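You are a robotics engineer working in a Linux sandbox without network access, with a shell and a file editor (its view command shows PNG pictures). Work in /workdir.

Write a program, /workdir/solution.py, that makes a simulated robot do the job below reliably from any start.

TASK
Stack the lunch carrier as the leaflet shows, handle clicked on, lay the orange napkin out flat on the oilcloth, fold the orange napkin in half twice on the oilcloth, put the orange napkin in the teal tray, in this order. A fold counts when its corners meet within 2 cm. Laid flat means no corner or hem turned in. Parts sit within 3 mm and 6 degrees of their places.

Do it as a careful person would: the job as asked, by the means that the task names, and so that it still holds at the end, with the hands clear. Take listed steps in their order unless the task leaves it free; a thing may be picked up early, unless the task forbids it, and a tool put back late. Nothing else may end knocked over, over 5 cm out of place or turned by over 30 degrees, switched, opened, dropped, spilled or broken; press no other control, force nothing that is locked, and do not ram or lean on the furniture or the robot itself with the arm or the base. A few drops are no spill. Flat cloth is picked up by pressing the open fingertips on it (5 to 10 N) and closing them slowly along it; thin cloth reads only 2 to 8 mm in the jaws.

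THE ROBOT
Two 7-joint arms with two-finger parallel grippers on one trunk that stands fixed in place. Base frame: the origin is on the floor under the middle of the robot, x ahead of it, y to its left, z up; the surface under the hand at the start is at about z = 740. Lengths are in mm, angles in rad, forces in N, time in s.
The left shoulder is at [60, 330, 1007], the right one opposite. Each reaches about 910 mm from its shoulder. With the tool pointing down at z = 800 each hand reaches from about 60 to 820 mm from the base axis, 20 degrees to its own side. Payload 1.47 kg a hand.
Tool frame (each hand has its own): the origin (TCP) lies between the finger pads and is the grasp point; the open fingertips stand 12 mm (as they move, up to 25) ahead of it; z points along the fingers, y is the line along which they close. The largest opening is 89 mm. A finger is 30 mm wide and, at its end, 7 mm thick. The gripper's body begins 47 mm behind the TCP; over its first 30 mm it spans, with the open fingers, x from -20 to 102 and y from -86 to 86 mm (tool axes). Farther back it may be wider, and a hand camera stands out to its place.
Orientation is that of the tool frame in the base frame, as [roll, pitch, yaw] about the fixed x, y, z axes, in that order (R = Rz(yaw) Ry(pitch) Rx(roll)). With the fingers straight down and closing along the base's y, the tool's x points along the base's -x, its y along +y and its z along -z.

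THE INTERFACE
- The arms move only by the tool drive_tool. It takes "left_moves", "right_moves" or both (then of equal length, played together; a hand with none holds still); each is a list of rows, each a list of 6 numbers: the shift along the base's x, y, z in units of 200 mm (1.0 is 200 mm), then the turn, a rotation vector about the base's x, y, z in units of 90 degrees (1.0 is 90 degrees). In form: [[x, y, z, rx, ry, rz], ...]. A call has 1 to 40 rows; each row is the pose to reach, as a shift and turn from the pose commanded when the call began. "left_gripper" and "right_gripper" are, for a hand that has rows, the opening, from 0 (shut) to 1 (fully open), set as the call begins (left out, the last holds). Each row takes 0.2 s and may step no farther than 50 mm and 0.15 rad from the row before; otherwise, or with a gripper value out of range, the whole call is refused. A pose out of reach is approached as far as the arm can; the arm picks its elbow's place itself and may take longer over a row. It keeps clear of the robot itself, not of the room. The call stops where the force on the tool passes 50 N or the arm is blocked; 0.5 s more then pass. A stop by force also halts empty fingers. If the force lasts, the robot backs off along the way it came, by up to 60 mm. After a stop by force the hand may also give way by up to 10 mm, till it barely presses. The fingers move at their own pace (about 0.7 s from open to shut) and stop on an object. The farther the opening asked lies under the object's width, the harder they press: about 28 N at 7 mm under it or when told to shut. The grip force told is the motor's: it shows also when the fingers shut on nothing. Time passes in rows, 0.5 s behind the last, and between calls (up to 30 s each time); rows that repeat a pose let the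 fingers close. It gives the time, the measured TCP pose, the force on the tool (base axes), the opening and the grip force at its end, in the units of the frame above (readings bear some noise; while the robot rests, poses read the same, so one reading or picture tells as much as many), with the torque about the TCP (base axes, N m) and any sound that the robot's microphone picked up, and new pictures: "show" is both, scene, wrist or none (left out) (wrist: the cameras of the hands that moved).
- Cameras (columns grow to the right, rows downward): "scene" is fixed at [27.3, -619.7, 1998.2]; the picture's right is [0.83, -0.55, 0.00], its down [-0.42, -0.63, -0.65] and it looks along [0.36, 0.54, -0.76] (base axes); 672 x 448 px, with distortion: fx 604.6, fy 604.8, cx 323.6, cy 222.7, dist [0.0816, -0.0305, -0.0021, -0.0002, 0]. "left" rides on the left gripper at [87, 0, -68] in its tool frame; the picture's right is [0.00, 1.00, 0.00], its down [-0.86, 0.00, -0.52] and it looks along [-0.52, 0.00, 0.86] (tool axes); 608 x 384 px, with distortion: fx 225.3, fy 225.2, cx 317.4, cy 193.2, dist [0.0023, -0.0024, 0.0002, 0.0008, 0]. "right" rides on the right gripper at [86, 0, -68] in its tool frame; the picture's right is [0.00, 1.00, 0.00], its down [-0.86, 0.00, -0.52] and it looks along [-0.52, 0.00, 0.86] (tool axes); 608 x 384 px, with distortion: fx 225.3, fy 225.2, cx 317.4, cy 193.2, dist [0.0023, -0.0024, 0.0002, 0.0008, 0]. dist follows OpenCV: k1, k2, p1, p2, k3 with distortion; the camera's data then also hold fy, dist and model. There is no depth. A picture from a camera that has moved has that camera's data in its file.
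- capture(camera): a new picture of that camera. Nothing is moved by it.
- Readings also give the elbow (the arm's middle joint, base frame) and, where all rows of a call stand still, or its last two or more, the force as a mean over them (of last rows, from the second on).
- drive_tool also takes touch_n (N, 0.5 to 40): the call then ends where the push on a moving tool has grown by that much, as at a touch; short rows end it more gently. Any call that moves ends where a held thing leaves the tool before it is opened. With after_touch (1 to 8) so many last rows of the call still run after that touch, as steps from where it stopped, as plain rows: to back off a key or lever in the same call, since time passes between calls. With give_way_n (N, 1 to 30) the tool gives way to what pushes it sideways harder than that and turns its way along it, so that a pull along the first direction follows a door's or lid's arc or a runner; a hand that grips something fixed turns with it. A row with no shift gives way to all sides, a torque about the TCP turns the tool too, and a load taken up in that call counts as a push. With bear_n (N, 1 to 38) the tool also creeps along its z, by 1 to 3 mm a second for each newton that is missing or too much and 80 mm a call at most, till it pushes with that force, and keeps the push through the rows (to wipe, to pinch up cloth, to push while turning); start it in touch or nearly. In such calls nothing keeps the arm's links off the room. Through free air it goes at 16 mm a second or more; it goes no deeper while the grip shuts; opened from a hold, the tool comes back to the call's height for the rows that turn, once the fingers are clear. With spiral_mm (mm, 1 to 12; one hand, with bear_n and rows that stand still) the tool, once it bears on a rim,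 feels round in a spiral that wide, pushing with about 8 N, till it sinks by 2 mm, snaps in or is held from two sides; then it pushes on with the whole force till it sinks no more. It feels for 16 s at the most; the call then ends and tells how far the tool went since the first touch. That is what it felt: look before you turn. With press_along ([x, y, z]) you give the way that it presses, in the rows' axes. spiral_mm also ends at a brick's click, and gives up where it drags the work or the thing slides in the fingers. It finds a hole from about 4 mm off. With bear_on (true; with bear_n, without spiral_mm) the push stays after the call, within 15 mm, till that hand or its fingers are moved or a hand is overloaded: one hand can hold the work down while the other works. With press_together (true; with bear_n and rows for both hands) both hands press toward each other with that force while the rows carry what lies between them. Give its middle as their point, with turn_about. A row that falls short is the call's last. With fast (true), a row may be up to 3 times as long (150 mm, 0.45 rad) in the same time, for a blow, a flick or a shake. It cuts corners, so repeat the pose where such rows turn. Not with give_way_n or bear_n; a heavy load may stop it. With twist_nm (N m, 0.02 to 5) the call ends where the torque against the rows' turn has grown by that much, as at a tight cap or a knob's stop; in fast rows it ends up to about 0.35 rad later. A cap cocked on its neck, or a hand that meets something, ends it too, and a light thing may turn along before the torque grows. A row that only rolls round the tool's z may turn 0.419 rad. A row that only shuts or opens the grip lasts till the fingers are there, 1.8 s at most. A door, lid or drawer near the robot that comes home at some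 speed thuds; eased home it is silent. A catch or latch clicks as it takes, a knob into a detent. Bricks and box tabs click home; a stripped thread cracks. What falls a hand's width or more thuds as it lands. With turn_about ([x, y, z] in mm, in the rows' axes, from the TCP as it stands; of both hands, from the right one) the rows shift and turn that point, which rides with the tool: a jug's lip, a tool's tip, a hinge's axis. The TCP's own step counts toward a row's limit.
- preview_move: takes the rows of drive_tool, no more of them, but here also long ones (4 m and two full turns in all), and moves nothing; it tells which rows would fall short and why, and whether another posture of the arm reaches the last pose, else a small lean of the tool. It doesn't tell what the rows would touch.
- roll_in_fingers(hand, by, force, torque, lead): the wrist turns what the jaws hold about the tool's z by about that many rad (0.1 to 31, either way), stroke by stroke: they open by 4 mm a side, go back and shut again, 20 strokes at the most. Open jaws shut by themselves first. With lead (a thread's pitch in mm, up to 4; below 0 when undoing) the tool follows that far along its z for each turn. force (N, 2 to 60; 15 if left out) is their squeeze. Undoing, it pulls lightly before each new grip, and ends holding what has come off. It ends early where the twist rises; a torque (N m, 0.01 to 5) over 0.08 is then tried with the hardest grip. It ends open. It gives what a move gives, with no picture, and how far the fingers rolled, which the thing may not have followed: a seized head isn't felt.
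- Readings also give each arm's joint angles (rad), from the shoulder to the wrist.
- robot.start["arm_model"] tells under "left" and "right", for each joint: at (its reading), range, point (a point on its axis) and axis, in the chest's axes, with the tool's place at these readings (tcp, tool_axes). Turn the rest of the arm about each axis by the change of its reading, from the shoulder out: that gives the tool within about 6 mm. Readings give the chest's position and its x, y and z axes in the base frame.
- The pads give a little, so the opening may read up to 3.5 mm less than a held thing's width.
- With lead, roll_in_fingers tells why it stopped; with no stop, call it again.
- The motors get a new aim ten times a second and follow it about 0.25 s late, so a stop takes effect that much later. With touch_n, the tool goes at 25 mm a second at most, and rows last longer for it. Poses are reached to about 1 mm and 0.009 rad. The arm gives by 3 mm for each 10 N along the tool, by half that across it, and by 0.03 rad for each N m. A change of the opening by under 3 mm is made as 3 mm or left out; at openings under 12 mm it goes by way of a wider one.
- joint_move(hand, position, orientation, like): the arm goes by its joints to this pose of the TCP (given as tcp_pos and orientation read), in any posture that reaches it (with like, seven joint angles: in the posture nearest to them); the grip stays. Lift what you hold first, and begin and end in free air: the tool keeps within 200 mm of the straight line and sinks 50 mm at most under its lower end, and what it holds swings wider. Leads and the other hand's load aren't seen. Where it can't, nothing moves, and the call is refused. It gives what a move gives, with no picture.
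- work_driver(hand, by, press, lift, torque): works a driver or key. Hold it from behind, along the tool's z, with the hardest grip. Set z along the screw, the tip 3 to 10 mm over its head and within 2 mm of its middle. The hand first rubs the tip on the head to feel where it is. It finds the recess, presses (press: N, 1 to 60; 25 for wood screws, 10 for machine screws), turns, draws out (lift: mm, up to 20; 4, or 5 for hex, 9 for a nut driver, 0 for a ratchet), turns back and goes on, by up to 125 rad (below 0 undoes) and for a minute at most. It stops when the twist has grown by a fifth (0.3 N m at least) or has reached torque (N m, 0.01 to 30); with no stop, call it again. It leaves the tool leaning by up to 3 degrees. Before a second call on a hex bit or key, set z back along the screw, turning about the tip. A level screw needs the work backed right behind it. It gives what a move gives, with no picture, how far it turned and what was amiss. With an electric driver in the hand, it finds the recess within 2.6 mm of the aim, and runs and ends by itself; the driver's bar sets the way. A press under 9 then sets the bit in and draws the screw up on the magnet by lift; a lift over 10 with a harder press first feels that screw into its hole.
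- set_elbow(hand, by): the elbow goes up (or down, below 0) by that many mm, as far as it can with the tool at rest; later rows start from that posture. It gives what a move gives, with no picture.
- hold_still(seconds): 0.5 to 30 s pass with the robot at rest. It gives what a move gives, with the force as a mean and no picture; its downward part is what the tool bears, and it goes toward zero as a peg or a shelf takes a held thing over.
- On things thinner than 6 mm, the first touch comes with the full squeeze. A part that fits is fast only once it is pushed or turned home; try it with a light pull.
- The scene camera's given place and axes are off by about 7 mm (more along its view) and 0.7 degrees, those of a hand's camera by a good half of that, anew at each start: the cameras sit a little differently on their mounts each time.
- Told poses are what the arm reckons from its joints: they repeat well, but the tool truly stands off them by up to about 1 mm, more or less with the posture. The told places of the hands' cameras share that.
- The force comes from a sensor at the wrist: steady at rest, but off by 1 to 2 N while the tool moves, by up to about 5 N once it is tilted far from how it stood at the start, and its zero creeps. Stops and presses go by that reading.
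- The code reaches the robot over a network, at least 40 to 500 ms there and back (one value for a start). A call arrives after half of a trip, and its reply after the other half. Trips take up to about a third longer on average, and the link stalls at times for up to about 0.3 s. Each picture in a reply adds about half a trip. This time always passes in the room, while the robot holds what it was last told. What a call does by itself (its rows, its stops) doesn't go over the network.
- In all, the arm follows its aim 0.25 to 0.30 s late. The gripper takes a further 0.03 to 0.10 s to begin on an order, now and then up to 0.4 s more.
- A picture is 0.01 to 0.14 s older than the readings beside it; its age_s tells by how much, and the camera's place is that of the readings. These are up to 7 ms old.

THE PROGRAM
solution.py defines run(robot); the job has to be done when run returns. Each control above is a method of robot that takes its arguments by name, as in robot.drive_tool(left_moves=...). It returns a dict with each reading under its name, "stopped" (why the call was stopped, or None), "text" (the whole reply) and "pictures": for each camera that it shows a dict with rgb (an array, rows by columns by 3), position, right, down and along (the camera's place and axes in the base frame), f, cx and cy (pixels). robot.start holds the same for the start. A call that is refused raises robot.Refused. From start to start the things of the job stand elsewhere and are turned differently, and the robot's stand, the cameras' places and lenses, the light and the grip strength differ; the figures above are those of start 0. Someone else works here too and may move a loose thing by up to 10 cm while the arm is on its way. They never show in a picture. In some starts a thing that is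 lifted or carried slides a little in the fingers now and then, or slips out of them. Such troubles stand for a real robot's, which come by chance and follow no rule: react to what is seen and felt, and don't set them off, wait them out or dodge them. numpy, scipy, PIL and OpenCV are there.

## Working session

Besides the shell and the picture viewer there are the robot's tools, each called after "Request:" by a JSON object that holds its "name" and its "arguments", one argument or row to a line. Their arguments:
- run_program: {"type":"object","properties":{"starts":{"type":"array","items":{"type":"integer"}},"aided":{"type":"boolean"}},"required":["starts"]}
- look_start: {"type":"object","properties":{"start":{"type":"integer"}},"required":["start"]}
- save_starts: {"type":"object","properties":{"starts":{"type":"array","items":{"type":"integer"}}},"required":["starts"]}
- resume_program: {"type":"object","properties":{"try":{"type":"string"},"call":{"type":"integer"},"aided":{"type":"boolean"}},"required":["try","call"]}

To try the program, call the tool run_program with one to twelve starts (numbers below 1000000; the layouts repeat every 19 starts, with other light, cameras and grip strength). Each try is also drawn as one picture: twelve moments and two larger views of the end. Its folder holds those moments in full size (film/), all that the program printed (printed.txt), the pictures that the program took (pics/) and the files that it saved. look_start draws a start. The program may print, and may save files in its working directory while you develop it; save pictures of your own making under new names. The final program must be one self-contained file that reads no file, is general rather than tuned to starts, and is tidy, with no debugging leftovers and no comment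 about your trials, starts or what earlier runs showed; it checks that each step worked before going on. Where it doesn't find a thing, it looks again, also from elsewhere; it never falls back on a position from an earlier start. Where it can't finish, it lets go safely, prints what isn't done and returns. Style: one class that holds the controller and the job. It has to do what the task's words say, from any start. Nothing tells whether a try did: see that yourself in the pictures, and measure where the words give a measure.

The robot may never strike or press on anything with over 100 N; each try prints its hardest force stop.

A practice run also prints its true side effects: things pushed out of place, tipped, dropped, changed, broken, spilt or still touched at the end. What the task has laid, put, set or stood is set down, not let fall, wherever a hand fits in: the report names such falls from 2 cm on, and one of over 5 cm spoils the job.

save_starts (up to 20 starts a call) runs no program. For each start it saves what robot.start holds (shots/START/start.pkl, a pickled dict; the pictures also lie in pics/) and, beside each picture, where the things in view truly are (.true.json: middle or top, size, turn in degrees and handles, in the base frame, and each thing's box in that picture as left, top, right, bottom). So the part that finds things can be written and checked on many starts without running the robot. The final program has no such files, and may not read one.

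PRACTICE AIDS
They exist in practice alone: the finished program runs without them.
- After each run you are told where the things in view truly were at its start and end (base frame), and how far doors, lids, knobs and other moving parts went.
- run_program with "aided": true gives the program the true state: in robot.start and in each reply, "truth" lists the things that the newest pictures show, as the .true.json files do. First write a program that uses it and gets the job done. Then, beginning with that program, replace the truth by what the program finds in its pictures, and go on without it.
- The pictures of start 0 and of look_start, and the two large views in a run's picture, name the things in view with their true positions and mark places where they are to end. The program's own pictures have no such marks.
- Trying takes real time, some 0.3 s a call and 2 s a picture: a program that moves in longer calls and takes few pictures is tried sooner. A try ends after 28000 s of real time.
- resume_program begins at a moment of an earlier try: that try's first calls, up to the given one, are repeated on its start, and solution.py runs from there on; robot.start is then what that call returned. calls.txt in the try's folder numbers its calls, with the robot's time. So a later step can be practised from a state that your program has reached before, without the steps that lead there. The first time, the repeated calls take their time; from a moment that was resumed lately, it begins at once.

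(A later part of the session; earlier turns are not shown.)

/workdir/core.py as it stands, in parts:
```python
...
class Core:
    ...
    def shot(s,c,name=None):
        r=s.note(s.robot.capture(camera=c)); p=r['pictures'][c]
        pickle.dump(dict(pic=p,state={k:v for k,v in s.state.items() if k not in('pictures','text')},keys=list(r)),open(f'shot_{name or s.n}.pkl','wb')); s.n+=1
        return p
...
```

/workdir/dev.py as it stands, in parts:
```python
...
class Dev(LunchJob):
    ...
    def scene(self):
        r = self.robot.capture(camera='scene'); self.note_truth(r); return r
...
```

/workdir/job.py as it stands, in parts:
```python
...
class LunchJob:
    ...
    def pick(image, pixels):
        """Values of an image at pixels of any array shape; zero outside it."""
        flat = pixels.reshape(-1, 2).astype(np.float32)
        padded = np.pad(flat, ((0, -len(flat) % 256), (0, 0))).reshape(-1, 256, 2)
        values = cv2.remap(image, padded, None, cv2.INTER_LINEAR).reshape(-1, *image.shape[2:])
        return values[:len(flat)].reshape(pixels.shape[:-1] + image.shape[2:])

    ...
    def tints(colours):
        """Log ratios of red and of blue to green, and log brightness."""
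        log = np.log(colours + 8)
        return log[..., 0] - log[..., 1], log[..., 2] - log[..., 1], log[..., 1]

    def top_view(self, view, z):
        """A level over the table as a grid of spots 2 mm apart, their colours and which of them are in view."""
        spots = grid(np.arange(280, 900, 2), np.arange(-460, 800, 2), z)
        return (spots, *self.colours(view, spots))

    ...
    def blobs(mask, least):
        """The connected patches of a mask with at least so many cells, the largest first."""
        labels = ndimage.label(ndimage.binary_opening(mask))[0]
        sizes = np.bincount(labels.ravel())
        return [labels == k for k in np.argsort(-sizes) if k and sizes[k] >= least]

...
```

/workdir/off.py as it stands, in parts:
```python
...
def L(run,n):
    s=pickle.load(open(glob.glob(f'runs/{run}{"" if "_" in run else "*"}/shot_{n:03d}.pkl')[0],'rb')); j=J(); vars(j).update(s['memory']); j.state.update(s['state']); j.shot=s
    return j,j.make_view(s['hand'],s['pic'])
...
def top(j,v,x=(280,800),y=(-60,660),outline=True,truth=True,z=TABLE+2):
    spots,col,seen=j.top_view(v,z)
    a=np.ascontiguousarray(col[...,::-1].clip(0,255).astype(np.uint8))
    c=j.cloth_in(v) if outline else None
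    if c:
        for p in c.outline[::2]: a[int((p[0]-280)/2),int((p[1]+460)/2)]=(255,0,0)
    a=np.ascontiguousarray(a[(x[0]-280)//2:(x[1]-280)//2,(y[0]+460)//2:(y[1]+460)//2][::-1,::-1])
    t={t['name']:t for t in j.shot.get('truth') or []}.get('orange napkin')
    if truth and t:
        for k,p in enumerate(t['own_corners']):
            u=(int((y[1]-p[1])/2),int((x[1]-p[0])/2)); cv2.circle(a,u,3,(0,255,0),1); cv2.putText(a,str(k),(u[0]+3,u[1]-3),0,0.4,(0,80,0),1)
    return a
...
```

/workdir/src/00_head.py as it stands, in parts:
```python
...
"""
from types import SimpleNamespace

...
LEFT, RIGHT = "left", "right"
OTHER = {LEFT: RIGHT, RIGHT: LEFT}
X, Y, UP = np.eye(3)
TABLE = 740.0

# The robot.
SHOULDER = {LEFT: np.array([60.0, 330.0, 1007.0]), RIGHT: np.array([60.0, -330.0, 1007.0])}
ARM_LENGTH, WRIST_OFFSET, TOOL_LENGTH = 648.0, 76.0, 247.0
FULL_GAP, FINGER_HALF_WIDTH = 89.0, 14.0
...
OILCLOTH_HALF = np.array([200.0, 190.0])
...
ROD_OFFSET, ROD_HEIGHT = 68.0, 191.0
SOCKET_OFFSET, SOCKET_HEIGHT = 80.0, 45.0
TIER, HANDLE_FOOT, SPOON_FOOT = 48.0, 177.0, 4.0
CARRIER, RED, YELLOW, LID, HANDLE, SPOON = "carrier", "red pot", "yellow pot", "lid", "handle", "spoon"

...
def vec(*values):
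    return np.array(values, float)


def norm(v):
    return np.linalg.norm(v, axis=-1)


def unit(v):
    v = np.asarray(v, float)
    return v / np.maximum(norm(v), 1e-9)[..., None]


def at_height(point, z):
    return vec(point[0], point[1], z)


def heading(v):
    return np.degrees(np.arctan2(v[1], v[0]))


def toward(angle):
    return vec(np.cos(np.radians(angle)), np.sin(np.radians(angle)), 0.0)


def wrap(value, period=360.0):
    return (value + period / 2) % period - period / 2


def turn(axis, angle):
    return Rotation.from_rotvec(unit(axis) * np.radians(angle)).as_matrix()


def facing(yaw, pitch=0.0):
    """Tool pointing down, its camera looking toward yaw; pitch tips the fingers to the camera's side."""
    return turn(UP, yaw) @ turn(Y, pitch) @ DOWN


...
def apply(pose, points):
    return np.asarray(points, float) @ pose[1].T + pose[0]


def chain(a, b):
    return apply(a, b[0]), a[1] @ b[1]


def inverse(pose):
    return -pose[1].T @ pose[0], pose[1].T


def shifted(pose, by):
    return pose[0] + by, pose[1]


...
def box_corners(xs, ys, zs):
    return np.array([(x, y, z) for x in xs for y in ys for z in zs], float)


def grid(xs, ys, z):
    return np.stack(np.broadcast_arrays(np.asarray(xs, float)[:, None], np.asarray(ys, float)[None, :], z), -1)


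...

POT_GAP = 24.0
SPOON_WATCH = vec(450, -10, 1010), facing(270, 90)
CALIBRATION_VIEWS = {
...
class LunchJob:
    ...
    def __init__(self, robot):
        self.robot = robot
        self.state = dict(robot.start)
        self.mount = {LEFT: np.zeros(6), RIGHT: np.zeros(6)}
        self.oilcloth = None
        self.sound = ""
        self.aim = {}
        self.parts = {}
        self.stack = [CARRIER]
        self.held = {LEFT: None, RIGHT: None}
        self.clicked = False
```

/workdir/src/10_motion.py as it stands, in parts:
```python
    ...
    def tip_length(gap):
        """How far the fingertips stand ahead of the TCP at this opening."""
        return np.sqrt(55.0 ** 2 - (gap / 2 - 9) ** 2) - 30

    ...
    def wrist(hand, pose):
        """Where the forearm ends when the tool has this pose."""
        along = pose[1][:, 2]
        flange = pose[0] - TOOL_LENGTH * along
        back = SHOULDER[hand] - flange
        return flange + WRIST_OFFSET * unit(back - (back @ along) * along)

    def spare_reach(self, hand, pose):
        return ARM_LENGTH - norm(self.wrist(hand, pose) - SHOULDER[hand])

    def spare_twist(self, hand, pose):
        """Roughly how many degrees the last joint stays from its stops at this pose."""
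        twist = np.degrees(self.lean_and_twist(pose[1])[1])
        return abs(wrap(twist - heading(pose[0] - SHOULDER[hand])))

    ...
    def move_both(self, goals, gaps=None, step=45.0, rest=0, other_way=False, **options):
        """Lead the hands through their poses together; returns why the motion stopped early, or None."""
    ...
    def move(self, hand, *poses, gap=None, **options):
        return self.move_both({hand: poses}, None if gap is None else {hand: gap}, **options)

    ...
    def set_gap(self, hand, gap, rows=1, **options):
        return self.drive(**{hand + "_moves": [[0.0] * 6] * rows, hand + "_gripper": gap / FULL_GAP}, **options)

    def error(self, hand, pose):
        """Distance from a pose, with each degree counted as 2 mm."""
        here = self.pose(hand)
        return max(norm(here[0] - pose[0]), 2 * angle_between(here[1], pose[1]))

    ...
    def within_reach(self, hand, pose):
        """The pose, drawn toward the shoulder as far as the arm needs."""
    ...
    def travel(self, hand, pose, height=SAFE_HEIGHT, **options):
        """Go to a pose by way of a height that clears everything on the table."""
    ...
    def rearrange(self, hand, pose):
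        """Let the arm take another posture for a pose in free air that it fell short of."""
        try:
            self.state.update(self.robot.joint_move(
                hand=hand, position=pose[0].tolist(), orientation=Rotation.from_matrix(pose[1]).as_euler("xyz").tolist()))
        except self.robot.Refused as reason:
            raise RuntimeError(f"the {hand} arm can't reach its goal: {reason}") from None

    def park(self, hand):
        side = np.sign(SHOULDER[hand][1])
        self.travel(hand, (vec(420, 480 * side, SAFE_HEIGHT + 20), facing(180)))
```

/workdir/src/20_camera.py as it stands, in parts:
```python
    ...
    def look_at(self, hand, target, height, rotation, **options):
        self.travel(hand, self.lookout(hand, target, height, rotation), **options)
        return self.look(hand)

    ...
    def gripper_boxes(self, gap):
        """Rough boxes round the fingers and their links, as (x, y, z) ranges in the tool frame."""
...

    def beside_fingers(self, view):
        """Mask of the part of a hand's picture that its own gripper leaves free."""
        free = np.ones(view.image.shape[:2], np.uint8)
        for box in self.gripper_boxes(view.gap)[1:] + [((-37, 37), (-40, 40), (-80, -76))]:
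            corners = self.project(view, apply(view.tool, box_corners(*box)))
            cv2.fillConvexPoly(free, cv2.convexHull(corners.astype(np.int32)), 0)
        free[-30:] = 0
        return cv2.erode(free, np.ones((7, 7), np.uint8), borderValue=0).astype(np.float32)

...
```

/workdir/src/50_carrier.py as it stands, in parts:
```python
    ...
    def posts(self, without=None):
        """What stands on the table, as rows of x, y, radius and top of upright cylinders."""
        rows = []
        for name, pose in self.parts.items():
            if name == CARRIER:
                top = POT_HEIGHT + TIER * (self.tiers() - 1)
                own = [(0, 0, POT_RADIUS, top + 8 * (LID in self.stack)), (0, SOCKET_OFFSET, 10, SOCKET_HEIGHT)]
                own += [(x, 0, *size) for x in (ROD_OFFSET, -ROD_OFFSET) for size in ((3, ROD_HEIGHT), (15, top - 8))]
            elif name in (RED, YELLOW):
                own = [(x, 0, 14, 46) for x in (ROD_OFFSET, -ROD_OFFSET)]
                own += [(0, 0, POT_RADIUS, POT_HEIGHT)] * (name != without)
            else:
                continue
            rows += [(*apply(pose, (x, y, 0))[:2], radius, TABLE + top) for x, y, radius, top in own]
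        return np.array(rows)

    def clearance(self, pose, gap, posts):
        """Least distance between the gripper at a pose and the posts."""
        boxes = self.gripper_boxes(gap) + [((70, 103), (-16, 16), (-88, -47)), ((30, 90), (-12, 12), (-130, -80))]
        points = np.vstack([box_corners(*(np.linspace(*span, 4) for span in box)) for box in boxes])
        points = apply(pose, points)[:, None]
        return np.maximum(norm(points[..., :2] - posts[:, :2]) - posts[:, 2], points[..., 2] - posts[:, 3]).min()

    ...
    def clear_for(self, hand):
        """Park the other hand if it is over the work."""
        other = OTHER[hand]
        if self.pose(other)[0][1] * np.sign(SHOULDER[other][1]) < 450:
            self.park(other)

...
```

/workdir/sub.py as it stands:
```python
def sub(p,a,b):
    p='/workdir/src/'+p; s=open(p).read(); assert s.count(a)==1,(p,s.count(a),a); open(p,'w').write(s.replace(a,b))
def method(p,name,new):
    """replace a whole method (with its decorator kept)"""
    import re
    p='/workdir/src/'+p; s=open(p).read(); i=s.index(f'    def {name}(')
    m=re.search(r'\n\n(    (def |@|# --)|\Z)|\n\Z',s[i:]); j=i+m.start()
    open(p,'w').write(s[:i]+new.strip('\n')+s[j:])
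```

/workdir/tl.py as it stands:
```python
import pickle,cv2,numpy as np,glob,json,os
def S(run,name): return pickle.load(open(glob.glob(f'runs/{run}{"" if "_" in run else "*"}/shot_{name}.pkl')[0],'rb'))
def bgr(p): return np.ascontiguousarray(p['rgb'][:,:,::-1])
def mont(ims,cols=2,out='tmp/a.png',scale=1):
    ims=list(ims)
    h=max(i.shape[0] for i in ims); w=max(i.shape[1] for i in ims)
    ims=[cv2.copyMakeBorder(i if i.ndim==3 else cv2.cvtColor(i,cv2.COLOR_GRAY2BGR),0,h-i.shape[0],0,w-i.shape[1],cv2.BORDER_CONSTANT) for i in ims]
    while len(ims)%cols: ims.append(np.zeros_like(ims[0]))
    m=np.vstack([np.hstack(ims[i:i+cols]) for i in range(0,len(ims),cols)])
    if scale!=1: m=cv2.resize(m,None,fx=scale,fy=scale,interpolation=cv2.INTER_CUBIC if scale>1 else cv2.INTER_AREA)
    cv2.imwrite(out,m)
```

```bash
cd /workdir; cp src/60_cloth.py bak/60_cloth_old.py; cat > src/60_cloth.py <<'E'

    # ---------------------------------------------------------------- seeing the napkin

    def on_oilcloth(self, points, margin=0.0):
        return (abs(apply(inverse(self.oilcloth), points)[..., :2]) < OILCLOTH_HALF - margin).all(-1)

    def cloth_in(self, view, z=TABLE + 2):
        """The napkin in a picture, as a mask over a level, with its outline; None if it isn't there."""
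        spots, colours, seen = self.top_view(view, z)
        red, blue, _ = self.tints(colours)
        seen &= spots[..., 0] > TABLE_EDGE - 4
        # This mix of tints is the same on the napkin's orange and on its pale stripes, and lower on the table.
        plaid = 0.39 * np.exp(red) + 0.61 * np.exp(blue)
        wood = seen & (red > 0.08) & (red < 0.36) & (blue > -0.62) & (blue < -0.28)
        plaid -= np.median(plaid[wood]) if wood.any() else 0.9
        orange = ndimage.binary_opening(seen & (plaid > 0.03) & (plaid < 0.2) & (red > 0.45) & (blue < -0.4))
        if orange.sum() < 200:
            return None
        apart = 2 * ndimage.distance_transform_edt(~orange)
        bare = seen & (apart > 20) & self.on_oilcloth(spots, 2)
        nearest = tuple(ndimage.distance_transform_edt(~bare, return_distances=False, return_indices=True))
        ground = np.minimum(ndimage.median_filter(plaid, 9)[nearest], 0) * self.on_oilcloth(spots, 2)
        mask = seen & (apart < 24) & (plaid < 0.25) & (orange | (plaid > (ground + np.median(plaid[orange])) / 2))
        mask = ndimage.binary_opening(ndimage.binary_fill_holes(ndimage.binary_closing(mask)), np.ones((5, 5)))
        for blob in self.blobs(mask, 1000):
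            if 0.2 < orange[blob].mean() < 0.8:
                blob = ndimage.binary_fill_holes(ndimage.binary_dilation(blob, mask=plaid > ground / 2 + 0.04))
                border = max(cv2.findContours(blob.astype(np.uint8), cv2.RETR_EXTERNAL, cv2.CHAIN_APPROX_NONE)[0], key=len)
                hidden = ndimage.binary_dilation(blob, iterations=3) & ~seen & (spots[..., 0] > TABLE_EDGE)
                return SimpleNamespace(spots=spots, mask=blob, red=red, whole=not hidden.any(),
                                       outline=spots[border[:, 0, 1], border[:, 0, 0]])
        return None

    def cover(self, cloth, points):
        """How much of each of these points the napkin covers, from 0 to 1."""
        return self.pick(cloth.mask.astype(np.float32), (points - cloth.spots[0, 0])[..., 1::-1] / 2)

    @staticmethod
    def bends(cloth, reach=36):
        """For each point of the outline: the angle that the cloth fills there, and the way into it."""
        offsets = grid(*[np.arange(-reach, reach + 1, 2)] * 2, 0)
        disc = (norm(offsets) <= reach) & (norm(offsets) > reach / 3)
        cells = tuple(np.round((cloth.outline - cloth.spots[0, 0]) / 2).astype(int).T[:2])
        sums = [cv2.filter2D(cloth.mask.astype(np.float32), -1, disc * weight, borderType=cv2.BORDER_CONSTANT)[cells]
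                for weight in (360 / disc.sum(), *np.moveaxis(offsets, -1, 0))]
        return sums[0], unit(np.column_stack(sums[1:]))

    @staticmethod
    def squares(cloth):
        """The plaid's orange squares that show about whole, as (middle, heading of a side, area)."""
        def blur(values, sigma):
            return ndimage.gaussian_filter(values * cloth.mask, sigma)

        rise = cloth.red - blur(cloth.red, 9) / np.maximum(blur(1.0, 9), 1e-3)
        along_x, along_y = np.gradient(cloth.red)
        grain = blur((along_x + 1j * along_y) ** 4 / (along_x ** 2 + along_y ** 2 + 1e-4), 4)
        labels, count = ndimage.label(ndimage.binary_opening(cloth.mask & (rise > 0), np.ones((3, 3))))
        found = []
        for label in range(1, count + 1):
            own = labels == label
            points, angle = cloth.spots[own], np.degrees(np.angle(grain[own].sum())) / 4
            sides = np.sqrt(12) * (points @ turn(UP, angle)).std(0)[:2]
            if 14 < sides.min() and sides.max() < 34 and 4 * len(points) > 330:
                found.append((points.mean(0), angle, 4.0 * len(points)))
        return found

    def facets(self, cloth):
        """Stretches of unbroken plaid, the largest first: each maps (column, row) to a square."""
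        left, facets = sorted(self.squares(cloth), key=lambda square: abs(square[2] - SQUARE ** 2)), []
        while left:
            facet, queue = {(0, 0): left.pop(0)}, [(0, 0)]
            for i, k in queue:
                middle, angle, _ = facet[i, k]
                for quarter, key in enumerate(((i + 1, k), (i, k + 1), (i - 1, k), (i, k - 1))):
                    for n, (other, own, area) in enumerate(left):
                        change = wrap(own - angle, 90)
                        along, across = ((other - middle) @ turn(UP, angle + change / 2 + 90 * quarter))[:2]
                        if key not in facet and abs(change) < 20 and 24 < along < 47 and abs(across) < 9:
                            facet[key] = other, angle + change, area
                            queue.append(key)
                            del left[n]
                            break
            facets.append(facet)
        return sorted(facets, key=len, reverse=True)

    def margin(self, cloth, square, quarter):
        """How far a straight edge of the napkin runs from a square's middle on one side; nan if none is near."""
        out, side = turn(UP, square[1] + 90 * quarter).T[:2]
        depths = self.cover(cloth, square[0] + grid(np.arange(0.5, 40), (-8, 0, 8), 0) @ [out, side, UP]).sum(0)
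        return depths.mean() if np.ptp(depths) < 6 and 10 < depths.mean() < 30 else np.nan

    def hems(self, cloth):
        """The hems that lie straight on the bare table from a clean corner on.

        Each has that corner, a point of the hem beside each of its squares with the way into the cloth there,
        and its other corner if it gets that far.
        """
        steps, hems = ((1, 0), (0, 1), (-1, 0), (0, -1)), []
        for facet in self.facets(cloth):
            margins = {key: [self.margin(cloth, square, quarter) for quarter in range(4)] for key, square in facet.items()}

            def beside(key, *quarters):
                return facet[key][0] + sum(margins[key][q] * toward(facet[key][1] + 90 * q) for q in quarters)

            def is_hem(key, quarter):
                return (abs(margins[key][quarter] - HEM_MARGINS) < 3.5).any()

            def run(key, out, along):
                keys = [(key[0] + n * steps[along][0], key[1] + n * steps[along][1]) for n in range(SQUARES)]
                good = [k in facet and abs(margins[k][out] - margins[key][out]) < 4.5 for k in keys]
                return keys[:int(np.cumprod(good).sum())]

            def is_corner(key, a, b):
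                return (is_hem(key, a) and is_hem(key, b) and facet[key][2] > 0.72 * SQUARE ** 2
                        and norm(cloth.outline - beside(key, a, b)).min() < 7
                        and min(len(run(key, a, b - 2)), len(run(key, b, a - 2))) > 1)

            for key in facet:
                for out, end in ((a, (a + way) % 4) for a in range(4) for way in (1, -1)):
                    if is_corner(key, out, end):
                        keys = run(key, out, end - 2)
                        whole = len(keys) == SQUARES and is_corner(keys[-1], out, (end + 2) % 4)
                        hems.append(SimpleNamespace(
                            corner=beside(key, out, end), points=np.array([beside(k, out) for k in keys]),
                            inward=np.array([-toward(facet[k][1] + 90 * out) for k in keys]),
                            end=beside(keys[-1], out, (end + 2) % 4) if whole else None))
        return sorted(hems, key=lambda hem: -len(hem.points) - (hem.end is not None))
E
python - <<'E'
from sub import *
sub('00_head.py','TABLE = 740.0\n','TABLE, TABLE_EDGE = 740.0, 300.0\n')
sub('00_head.py','CARRIER, RED,','''# The napkin's plaid: squares to a side, their size and pitch, and how far the outer ones lie from a hem.
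SQUARES, SQUARE, PLAID_PITCH, HEM_MARGINS = 8, 27.0, 38.0, np.array([14.5, 24.0])
CARRIER, RED,''')
E
cat >> off.py <<'E'
def parse(j,v,x=(280,780),y=(20,560),k=1.5,z=TABLE+2,label=''):
    sp=grid(np.arange(x[1],x[0],-2/k),np.arange(y[1],y[0],-2/k),z); col,_=j.colours(v,sp); a=np.ascontiguousarray(col[...,::-1].clip(0,255).astype(np.uint8))
    P=lambda p:(int(round((y[1]-p[1])*k/2)),int(round((x[1]-p[0])*k/2)))
    c=j.cloth_in(v,z)
    if c:
        for p in c.outline[::2]: cv2.circle(a,P(p),0,(255,0,0))
        for n,f in enumerate(j.facets(c)):
            for (i,m),s in f.items():
                cv2.circle(a,P(s[0]),2,(0,0,0),-1)
                for key in ((i+1,m),(i,m+1)):
                    if key in f: cv2.line(a,P(s[0]),P(f[key][0]),[(0,0,0),(160,0,0),(0,120,0),(160,0,160)][n%4])
        for h in j.hems(c):
            cv2.polylines(a,[np.array([P(p) for p in [h.corner,*h.points]+([h.end] if h.end is not None else [])])],False,(255,0,255),2); cv2.circle(a,P(h.corner),6,(255,0,255),1)
    t={t['name']:t for t in j.shot.get('truth') or []}.get('orange napkin')
    for n,p in enumerate(t['own_corners'] if t else []): cv2.circle(a,P(p),2,(0,255,0) if p[2]<743 else (255,255,0),-1)
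    cv2.putText(a,label+('' if c and c.whole else ' cut'),(3,12),0,0.45,(255,255,255),1)
    return a
E
python - <<'E'
from off import *
import time
ims=[]; t=time.time()
for r,ns in (('017_start1',(8,9,10,11)),('017_start13',(8,9,10,11,12)),('017_start7',(8,9,10,11,12)),('021_start13',(0,1,2)),('022_start13',(4,)),('024_start13',(6,))):
    for n in ns: ims.append(parse(*L(r,n),label=f'{r} {n}',k=1.4))
print((time.time()-t)/len(ims)); mont(ims,5)
E
```

```text
0.30608602573997096
```

View /workdir/tmp/a.png

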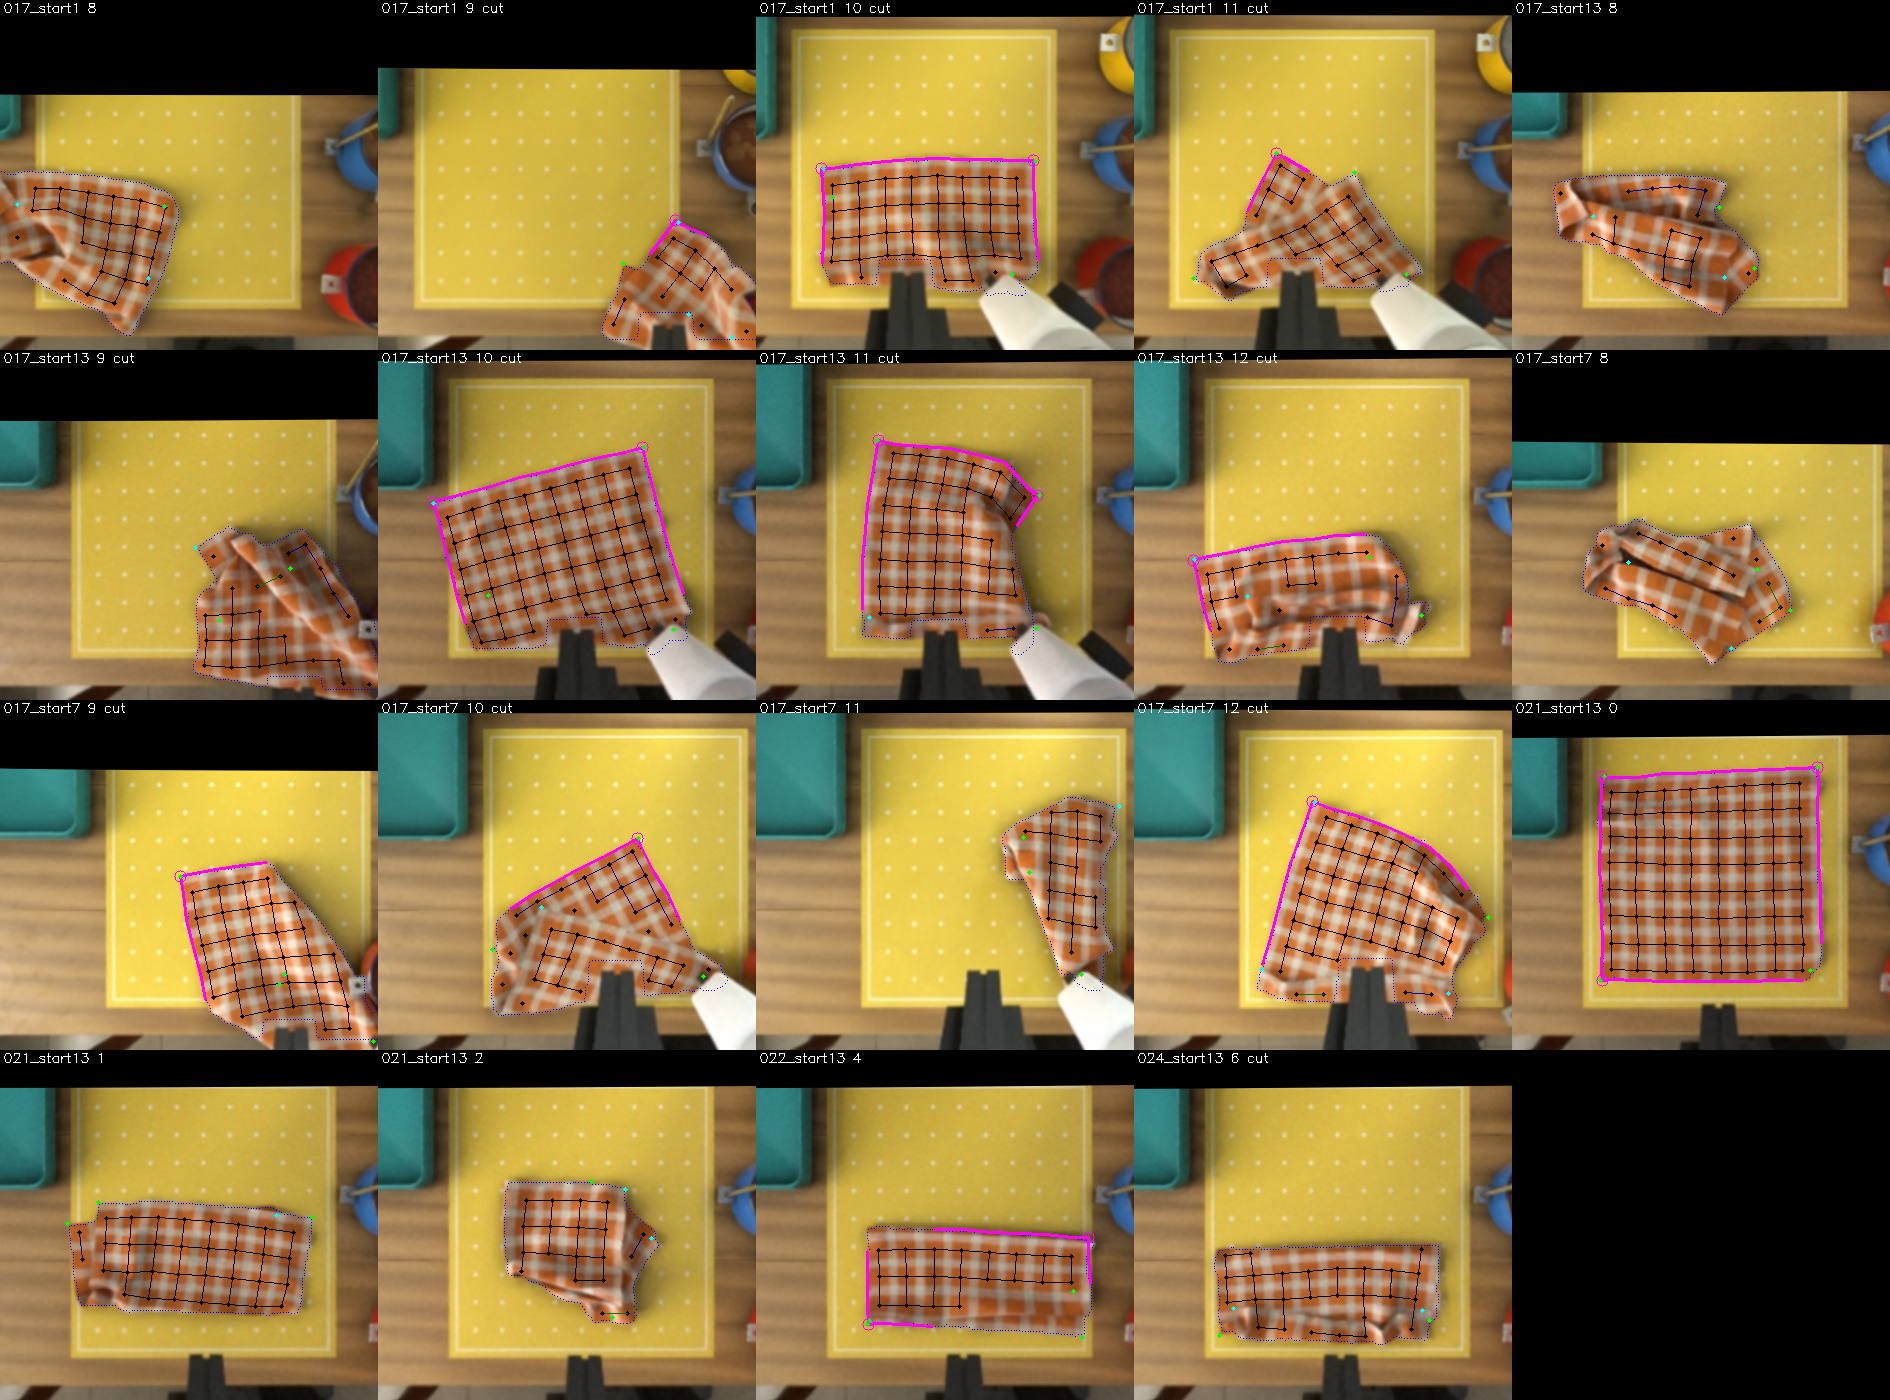

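```bash
cd /workdir; python - <<'E'
from sub import *
sub('00_head.py','from types import SimpleNamespace','from functools import lru_cache\nfrom itertools import combinations, product\nfrom types import SimpleNamespace')
sub('00_head.py','''        self.clicked = False
''','''        self.clicked = False
        self.napkin = None
        self.tray = None
''')
sub('00_head.py','''POT_GAP = 24.0
''','''POT_GAP, PINCH_GAP = 24.0, 40.0
TRAY_HALF, TRAY_HEIGHT, TRAY_FLOOR = 110.0, 30.0, 4.0
# Shares of the way along and of the height, as hanging cloth is laid down.
LAY_PATH = ((0.2, 0.95), (0.45, 0.72), (0.72, 0.38), (0.92, 0.1), (1.0, 0.0))
''')
sub('50_carrier.py','''                own += [(x, 0, *size) for x in (ROD_OFFSET, -ROD_OFFSET) for size in ((3, ROD_HEIGHT), (15, top - 8))]
''','''                own += [(x, 0, *size) for x in (ROD_OFFSET, -ROD_OFFSET) for size in ((3, ROD_HEIGHT), (15, top - 8))]
                own += [(x, 0, 12, HANDLE_FOOT + 30) for x in range(-68, 69, 17)] * (HANDLE in self.stack)
                own += [(0, SOCKET_OFFSET, 24, 160)] * (SPOON in self.stack)
''')
method('50_carrier.py','clearance','''    @staticmethod
    def room(points, posts):
        """Least distance between points and the posts."""
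        points = points[:, None]
        return np.maximum(norm(points[..., :2] - posts[:, :2]) - posts[:, 2], points[..., 2] - posts[:, 3]).min()

    def clearance(self, pose, gap, posts):
        """Least distance between the gripper at a pose and the posts."""
        return self.room(apply(pose, self.hand_model(gap)[1]), posts)
''')
sub('20_camera.py','''    def beside_fingers(''','''    @lru_cache
    def hand_model(self, gap):
        """Boxes round the gripper and its camera, and points all through them."""
        boxes = self.gripper_boxes(gap) + [((70, 103), (-16, 16), (-88, -47)), ((30, 90), (-12, 12), (-130, -80))]
        return np.array(boxes), np.vstack([box_corners(*(np.linspace(*span, 4) for span in box)) for box in boxes])

    def beside_fingers(''')
sub('10_motion.py','''        """Let the arm take another posture for a pose in free air that it fell short of."""
''','''        """Let the arm take another posture for a pose in free air that it fell short of."""
        if min(pose[0][2], self.pose(hand)[0][2]) < TABLE + 110:
            raise RuntimeError(f"the {hand} arm is too low to take another posture")
''')
E
grep -n "clearance(" src/*.py; cat > src/70_handling.py <<'E'

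    # ---------------------------------------------------------------- handling cloth

    def tips(self, hand):
        return apply(self.pose(hand), self.tip_length(self.gap(hand)) * UP)

    def tips_at(self, point, rotation):
        """The tool pose that has the shut fingertips' middle over a point and their lowest edge at its height."""
        return point + FINGER_HALF_WIDTH * abs(rotation[2, 0]) * UP - self.tip_length(0) * rotation[:, 2], rotation

    def obstacles(self):
        """The posts of the carrier, and of the tray's rim."""
        sides = [box_corners(np.linspace(-1, 1, 16), (-1, 1), [0]) @ turn(UP, angle) for angle in (0, 90)]
        rim = apply(self.tray, (TRAY_HALF - 3) * np.vstack(sides))
        return np.vstack([self.posts(), [(x, y, 4, TABLE + TRAY_HEIGHT) for x, y, _ in rim]])

    def apart(self, pose, other, gap):
        """Least distance between two grippers."""
        boxes, points = self.hand_model(gap)
        own = apply(chain(inverse(other), pose), points)[:, None]
        return norm(own - np.clip(own, boxes.min(-1), boxes.max(-1))).min()

    def is_clear(self, hand, pose, gap, posts):
        """Whether the gripper and the forearm at a pose stay off the posts."""
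        forearm = [pose[0] - TOOL_LENGTH * pose[1][:, 2]] + [
            self.wrist(hand, pose) + k * unit(SHOULDER[hand] - self.wrist(hand, pose)) for k in range(0, 300, 40)]
        return self.room(np.array(forearm), posts) > 50 and self.clearance(pose, gap, posts) > 8

    def stance(self, hand, points, yaw, posts, others=(), pinching=False):
        """Poses of one rotation, leaning as little as may be, that lead the fingertips through points; or None.

        They keep off the posts and the other hand's poses. For pinching, both fingertips are level.
        """
        gap = PINCH_GAP + 6 if pinching else 0
        for lean in range(0, 41 if pinching else 56, 5):
            for side in (yaw,) if not lean else (yaw, yaw + 180) if pinching else range(0, 360, 30):
                poses = [self.tips_at(point, turn(toward(side + 90), lean) @ facing(yaw)) for point in points]
                if (all(self.spare_reach(hand, pose) > 10 and self.spare_twist(hand, pose) > 14
                        and self.wrist(hand, pose)[0] > 190 for pose in poses)
                        and all(self.is_clear(hand, pose, gap, posts) for pose in poses)
                        and all(min(self.apart(*pair, gap), self.apart(*pair[::-1], gap)) > 22 for pair in zip(poses, others))):
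                    return poses
        return None

    def stances(self, paths, yaws, posts, pinching=False):
        """A stance for each hand, the right one's first; None if either has none."""
        found = {}
        for hand in sorted(paths, reverse=True):
            found[hand] = self.stance(hand, paths[hand], yaws[hand], posts, found.get(OTHER[hand], ()), pinching)
            if not found[hand]:
                return None
        return found

    def plan_lay(self, grips, ends, way, drop):
        """Poses to pinch the napkin, hang it up and lay it down toward a direction; None if there are none.

        Grips are each hand's (point, heading along which the fingers close), ends its fingertips' last place, and
        drop is how far the napkin hangs down.
        """
        posts, starts = self.obstacles(), {hand: point for hand, (point, _) in grips.items()}
        first, last = (np.mean(list(points.values()), 0) for points in (starts, ends))
        swing = wrap(heading(ends[LEFT] - last) - heading(starts[LEFT] - first)) if RIGHT in grips else 0
        for sides in product((90, -90), repeat=len(grips)):
            yaws = {hand: grips[hand][1] + side for hand, side in zip(grips, sides)}
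            if any(abs(wrap(yaws[hand] + share * swing - heading(starts[hand] + share * (ends[hand] - starts[hand])
                                                                 - SHOULDER[hand]))) < 14
                   for hand in grips for share in np.linspace(0, 1, 15)):
                continue
            pinch = self.stances({hand: [point] for hand, point in starts.items()}, yaws, posts, True)
            for run_up in (100, 60, 20) if pinch else ():
                steps, hang = [pinch], last - (drop + run_up) * way + (drop + 25) * UP
                for share in np.linspace(0, 1, 3 + int(abs(swing) / 30))[:-1]:
                    middle = at_height(first + share * (hang - first), TABLE + drop * min(0.5 + 2 * share, 1))
                    steps.append(self.stances(
                        {hand: [middle + turn(UP, share * swing) @ (starts[hand] - first)] for hand in grips},
                        {hand: yaw + share * swing for hand, yaw in yaws.items()}, posts))
                turned = {hand: yaw + swing for hand, yaw in yaws.items()}
                path = [hang - last] + [(share * (drop + run_up - 20) - drop - run_up) * way + (drop * height + 16) * UP
                                        for share, height in LAY_PATH]
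                lay = self.stances({hand: end + np.array(path) for hand, end in ends.items()}, turned, posts)
                rest = self.stances({hand: [end + 6 * UP] for hand, end in ends.items()}, turned, posts)
                if all(steps) and lay and rest:
                    return SimpleNamespace(
                        pinch={hand: poses[0] for hand, poses in pinch.items()}, rest=rest,
                        lift={hand: [step[hand][0] for step in steps[1:]] + lay[hand][:1] for hand in grips},
                        lay={hand: poses[1:] for hand, poses in lay.items()})
        return None

    def pinch(self, hand, pose):
        """Press the open fingertips on the cloth and close them along it; returns the opening that is left."""
        pose = shifted(pose, -FINGER_HALF_WIDTH * np.sign(np.round(-pose[1][2, 0], 2)) * at_height(pose[1][:, 0], 0))
        self.travel(hand, self.within_reach(hand, shifted(pose, 100 * UP)), gap=PINCH_GAP)
        if self.move(hand, shifted(pose, 50 * UP), shifted(pose, 22 * UP), step=25, rest=1) or self.error(hand, shifted(pose, 22 * UP)) > 6:
            raise RuntimeError(f"the {hand} hand can't get down to the napkin")
        self.move(hand, shifted(pose, -8 * UP), touch_n=3, step=10)
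        for gap in (PINCH_GAP, 28, 16, 0):
            self.set_gap(hand, gap, 2, bear_n=6, press_along=[0, 0, -1])
        return self.gap(hand)

    def release(self, hands):
        """Open the fingers on the cloth and lift them off."""
        self.move_both({hand: [self.pose(hand)] for hand in hands}, {hand: PINCH_GAP + 4 for hand in hands}, rest=1)
        self.move_both({hand: [self.within_reach(hand, shifted(self.pose(hand), z * UP)) for z in (30, 120)]
                        for hand in hands})

    def lay(self, plan, layers=(1.5, 30)):
        """Carry out a plan; layers is the range of openings that a good pinch leaves."""
        hands = []
        try:
            for hand in sorted(plan.pinch, reverse=True):
                hands.append(hand)
                if not layers[0] < self.pinch(hand, plan.pinch[hand]) < layers[1]:
                    raise RuntimeError(f"the {hand} hand didn't get a good hold of the napkin")
            for poses, options in ((plan.lift, dict(step=35, rest=8)), (plan.lay, dict(step=145, fast=True, rest=1)),
                                   (plan.rest, dict(step=12, rest=1))):
                if self.move_both(poses, **options) or any(self.error(hand, poses[hand][-1]) > 25 for hand in hands):
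                    self.move_both(plan.rest, step=30)
                    raise RuntimeError("the napkin couldn't be laid down as planned")
        finally:
            self.release(hands)
E
cat > src/80_napkin.py <<'E'

    # ---------------------------------------------------------------- the napkin's steps

    def look_down(self, target, height=1075):
        """A picture from the left hand, straight above a place."""
        self.clear_for(LEFT)
        return self.look_at(LEFT, at_height(target, TABLE) - (height - 670) / 3 * X, height, facing(180, 17), gap=0)

    def find_tray(self):
        for x, y in ((150, 300), (0, 400), (150, 100), (-50, 200)):
            spots, colours, seen = self.top_view(self.look_down(self.oilcloth[0] + (x, y, 0)), TABLE + TRAY_HEIGHT)
            red, blue, _ = self.tints(colours)
            for blob in self.blobs(seen & (red < -0.45) & (abs(blue) < 0.25), 6000):
                middle, size, angle = cv2.minAreaRect(spots[blob][:, :2].astype(np.float32))
                if abs(np.subtract(size, 2 * TRAY_HALF)).max() < 14:
                    self.tray = vec(*middle, TABLE), turn(UP, wrap(angle, 90))
                    return
        raise RuntimeError("the tray wasn't found")

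    def see_napkin(self):
        """Look at the whole napkin from above."""
        places = [self.oilcloth[0] + (x, y, 0) for x, y in ((-80, 300), (-20, 20), (-100, 450), (-100, -200))]
        for target in ([] if self.napkin is None else [self.napkin]) + places:
            for height in (1075, 1100, 1150):
                cloth = self.cloth_in(self.look_down(target, height))
                if not cloth:
                    break
                target = self.napkin = (cloth.outline.min(0) + cloth.outline.max(0)) / 2
                if cloth.whole or height == 1150:
                    return cloth
        raise RuntimeError("the napkin wasn't found")

    @staticmethod
    def hem_grip(hem, index, slant):
        """A pinch beside one of a hem's squares that closes across the hem, or at its end slanting along it."""
        along = unit(np.gradient(hem.points, axis=0)[index])
        if index in (0, SQUARES - 1) and (hem.end is not None or not index):
            point = hem.end - 25 * along if index else hem.corner + 25 * along
        else:
            point = hem.points[index]
        closing = hem.inward[index] + slant * (-along if index else along)
        return at_height(point + 26 * hem.inward[index], TABLE), heading(closing)

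    def tip_grips(self, cloth):
        """Pinches at the points where the napkin's outline stands out, the sharpest first."""
        angles, inward = self.bends(cloth)
        tips = np.nonzero((angles == ndimage.minimum_filter(angles, 15, mode="wrap")) & (angles < 175))[0]
        grips = []
        for k in tips[np.argsort(angles[tips])]:
            point = at_height(cloth.outline[k] + 30 * inward[k], TABLE)
            if point[0] > TABLE_EDGE + 28 and self.cover(cloth, point + np.outer((-22, 0, 22), inward[k])).min() > 0.5:
                grips.append((point, heading(inward[k])))
        return grips

    def plan_pair(self, grips, body, drop):
        """Plan a lay by two pinches, so that the napkin trails on the side of them where a point of it lies."""
        middle = self.oilcloth[0]
        for right, left in sorted((grips, grips[::-1]), key=lambda pair: norm(pair[0][0] - SHOULDER[RIGHT])):
            bar = left[0] - right[0]
            if abs(wrap(heading(bar) - 80)) < 110:
                way = X * np.sign(np.cross(bar, body - right[0])[2])
                span = norm(bar) - 2
                for y in (-100, -70, -40) if span < 230 else (27 - span / 2,):
                    end = middle + (82 if way[0] > 0 else -145) * X + y * Y
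                    plan = self.plan_lay({RIGHT: right, LEFT: left}, {RIGHT: end, LEFT: end + span * Y}, way, drop)
                    if plan:
                        return plan
        return None

    def spreading_plans(self, cloth):
        """Ways to open the napkin further, the most promising first; None stands for one that can't be done."""
        hems, tips, middle = self.hems(cloth), self.tip_grips(cloth), cloth.spots[cloth.mask].mean(0)
        for count in range(SQUARES, 3, -1):
            for slants, hem in product(((0, 0), (1, 0), (0, 1)), hems):
                if len(hem.points) >= count:
                    grips = [self.hem_grip(hem, index, slant) for index, slant in zip((0, count - 1), slants)]
                    self.kind = f"hem {count} {hem.end is not None} {slants}"
                    yield self.plan_pair(grips, grips[0][0] + 100 * hem.inward.mean(0), 275 if count == SQUARES else 310)
        pairs = [(norm(a[0] - b[0]), a, b) for a, b in combinations(tips, 2)]
        for hem, tip in product(hems, tips):
            grip = self.hem_grip(hem, 0, 0)
            if unit(tip[0] - grip[0]) @ unit(hem.points[1] - hem.points[0]) > 0.85:
                pairs.append((norm(tip[0] - grip[0]) + 200, grip, tip))
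        for merit, a, b in sorted(pairs, key=lambda pair: -pair[0])[:12]:
            if 170 < norm(a[0] - b[0]):
                self.kind = f"pair {merit:.0f}"
                yield self.plan_pair([a, b], middle, 290)
        for grip in [self.hem_grip(hem, 0, 1) for hem in hems] + tips + [(at_height(middle, TABLE), 90)]:
            self.kind = "single"
            yield self.plan_lay({LEFT: grip}, {LEFT: self.oilcloth[0] + (-90, -110, 0)}, -Y, 390)

    def flat_corners(self, cloth):
        """The napkin's corners if it lies flat on the oilcloth, else None."""
        whole = [hem for hem in self.hems(cloth) if hem.end is not None]
        if len(whole) == 8 and len(self.facets(cloth)[0]) == SQUARES ** 2 and self.on_oilcloth(cloth.outline, -4).all():
            return whole
        return None

    def spread(self):
        cloth = self.see_napkin()
        if self.flat_corners(cloth):
            return True
        plan = next(filter(None, self.spreading_plans(cloth)), None)
        if not plan:
            raise RuntimeError("no hand can get at the napkin")
        if RIGHT in plan.pinch:
            self.park(LEFT)
        self.lay(plan)
        self.napkin = self.oilcloth[0] - 30 * X
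E
cat >> dev.py <<'E'
    def props(self):
        """obstacles from the truth, as if the carrier were finished"""
        self.scene()
        for n, t in ((CARRIER, 'lunch carrier'), (RED, 'red lunch pot'), (YELLOW, 'yellow lunch pot')):
            self.parts[n] = at_height(self.T[t]['centre'], TABLE), turn(UP, self.T[t]['yaw'] + 180)
        self.stack = [CARRIER, RED, YELLOW, LID, HANDLE, SPOON]
    def pinch(self, hand, pose, *a, **k):
        g = super().pinch(hand, pose, *a, **k); self.note += f" {hand[0]}{g}/{np.degrees(np.arccos(-pose[1][2,2])):.0f}"; return g
    note = ''; kind = ''
E
python - <<'E'
from off import *
import time
for r,ns in (('017_start1',(7,8,9,10,11)),('017_start13',(7,8,9,10,11,12)),('017_start7',(7,8,9,10,11,12)),('021_start13',(0,1,2))):
    for n in ns:
        j,v=L(r,n); T=j.T; O=j.oilcloth[0]
        for nm, t in ((CARRIER, 'lunch carrier'),):
            j.parts[nm] = at_height(T[t]['centre'], TABLE), turn(UP, T[t]['yaw'] + 180)
        j.stack = [CARRIER, RED, YELLOW, LID, HANDLE, SPOON]; j.tray=O+(150,320,0),np.eye(3)
        c=j.cloth_in(v); t=time.time(); k=0
        if not c: print(r,n,'none'); continue
        for p in j.spreading_plans(c):
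            k+=1
            if p: break
        ln=lambda q:round(np.degrees(np.arccos(-q[1][2,2])))
        print(r,n,k,j.kind,'%.1fs'%(time.time()-t),p and {h:(p.pinch[h][0][:2].astype(int).tolist(),ln(p.pinch[h]),[ln(q) for q in p.lift[h]],p.rest[h][0][0][:2].astype(int).tolist(),ln(p.rest[h][0])) for h in p.pinch})
E
```

```text
src/50_carrier.py:27:    def clearance(self, pose, gap, posts):
src/50_carrier.py:76:            room = self.clearance(grasp, gap, posts) - 2<stdin>:14: RuntimeWarning: invalid value encountered in arccos
Traceback (most recent call last):
  File "<stdin>", line 15, in <module>
  File "<stdin>", line 14, in <lambda>
ValueError: cannot convert float NaN to integer
```

```bash
cd /workdir; sed -i 's/np.arccos(-pose\[1\]\[2,2\])/np.arccos(min(1,-pose[1][2,2]))/' dev.py; cat > t1.py <<'E'
from off import *
import time
for r,ns in (('017_start1',(7,8,9,10,11)),('017_start13',(7,8,9,10,11,12)),('017_start7',(7,8,9,10,11,12)),('021_start13',(0,1,2))):
    for n in ns:
        j,v=L(r,n); T=j.T; O=j.oilcloth[0]
        for nm, t in ((CARRIER, 'lunch carrier'),):
            j.parts[nm] = at_height(T[t]['centre'], TABLE), turn(UP, T[t]['yaw'] + 180)
        j.stack = [CARRIER, RED, YELLOW, LID, HANDLE, SPOON]; j.tray=O+(150,320,0),np.eye(3)
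        c=j.cloth_in(v); t=time.time(); k=0
        if not c: print(r,n,'none'); continue
        for p in j.spreading_plans(c):
            k+=1
            if p: break
        ln=lambda q:round(np.degrees(np.arccos(min(1,-q[1][2,2]))))
        print(r,n,k,j.kind,'%.1fs'%(time.time()-t),p and {h[0]:(p.pinch[h][0][:2].astype(int).tolist(),ln(p.pinch[h]),[ln(q) for q in p.lift[h]],p.rest[h][0][0][:2].astype(int).tolist(),ln(p.rest[h][0])) for h in p.pinch})
E
python t1.py
```

```text
017_start1 7 2 single 0.1s {'l': ([467, 504], 0, [0, 0, 0], [449, 210], 0)}
017_start1 8 1 pair 248 0.2s {'r': ([332, 377], 15, [15, 25, 35, 55], [394, 224], 0), 'l': ([510, 554], 0, [0, 0, 0, 15], [394, 470], 0)}
017_start1 9 1 single 0.1s {'l': ([436, 128], 0, [0, 0, 0], [449, 210], 0)}
017_start1 10 1 hem 8 True (0, 0) 0.3s {'r': ([526, 189], 0, [0, 0, 15], [612, 217], 25), 'l': ([516, 440], 0, [0, 0, 0], [621, 471], 0)}
017_start1 11 1 pair 411 0.4s {'r': ([397, 181], 0, [0, 0, 0, 15], [611, 220], 25), 'l': ([526, 348], 0, [0, 0, 0, 0], [621, 429], 0)}
017_start13 7 1 single 0.1s {'l': ([377, 605], 0, [0, 0, 0], [450, 159], 0)}
017_start13 8 1 pair 258 0.2s {'r': ([396, 237], 0, [0, 25, 55], [395, 168], 0), 'l': ([498, 474], 0, [0, 0, 20], [395, 424], 0)}
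017_start13 9 1 pair 233 0.3s {'r': ([364, 47], 20, [0, 0, 0, 10], [615, 180], 15), 'l': ([491, 248], 0, [0, 0, 0, 0], [622, 412], 0)}
017_start13 10 12 hem 7 True (0, 1) 0.3s {'r': ([597, 230], 20, [20, 5, 10], [618, 167], 10), 'l': ([545, 446], 10, [0, 0, 10], [622, 387], 0)}
017_start13 11 3 hem 7 False (0, 1) 0.3s {'r': ([398, 378], 20, [25, 25, 25, 30, 35, 50], [395, 169], 0), 'l': ([621, 364], 0, [0, 0, 5, 10, 15, 20], [395, 385], 0)}
017_start13 12 1 hem 7 False (0, 0) 0.1s {'r': ([491, 228], 0, [5, 0, 10], [618, 167], 10), 'l': ([460, 445], 0, [0, 0, 10], [622, 386], 0)}
017_start7 7 1 single 0.1s {'l': ([393, 567], 0, [0, 0, 0], [449, 110], 0)}
017_start7 8 1 pair 246 0.1s {'r': ([418, 189], 0, [0, 20, 50], [394, 125], 0), 'l': ([453, 432], 0, [0, 0, 20], [394, 369], 0)}
017_start7 9 1 hem 5 False (0, 0) 1.0s {'r': ([360, 241], 0, [0, 10, 20, 30, 55], [394, 120], 0), 'l': ([523, 277], 40, [40, 40, 40, 45, 45], [408, 278], 40)}
017_start7 10 1 hem 6 False (0, 0) 0.2s {'r': ([548, 198], 5, [10, 0, 5], [620, 121], 5), 'l': ([461, 355], 0, [5, 0, 15], [623, 296], 5)}
017_start7 11 1 pair 223 0.1s {'r': ([391, 86], 0, [0, 0, 0, 0, 0], [620, 121], 5), 'l': ([612, 110], 0, [0, 0, 0, 0, 10], [621, 341], 0)}
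017_start7 12 1 hem 7 False (0, 0) 0.2s {'r': ([494, 103], 0, [0, 0, 0, 5], [620, 121], 5), 'l': ([603, 290], 0, [0, 0, 0, 15], [621, 335], 0)}
021_start13 0 5 hem 8 False (0, 0) 0.3s {'r': ([405, 144], 0, [0, 15, 50], [395, 165], 0), 'l': ([405, 407], 0, [0, 0, 10], [395, 427], 0)}
021_start13 1 3 pair 294 0.3s {'r': ([429, 154], 0, [0, 15, 50], [395, 150], 0), 'l': ([510, 437], 0, [0, 0, 15], [395, 442], 0)}
021_start13 2 1 pair 205 0.2s {'r': ([415, 217], 0, [0, 15, 30, 55], [395, 169], 0), 'l': ([568, 353], 0, [0, 0, 5, 20], [395, 372], 0)}
```

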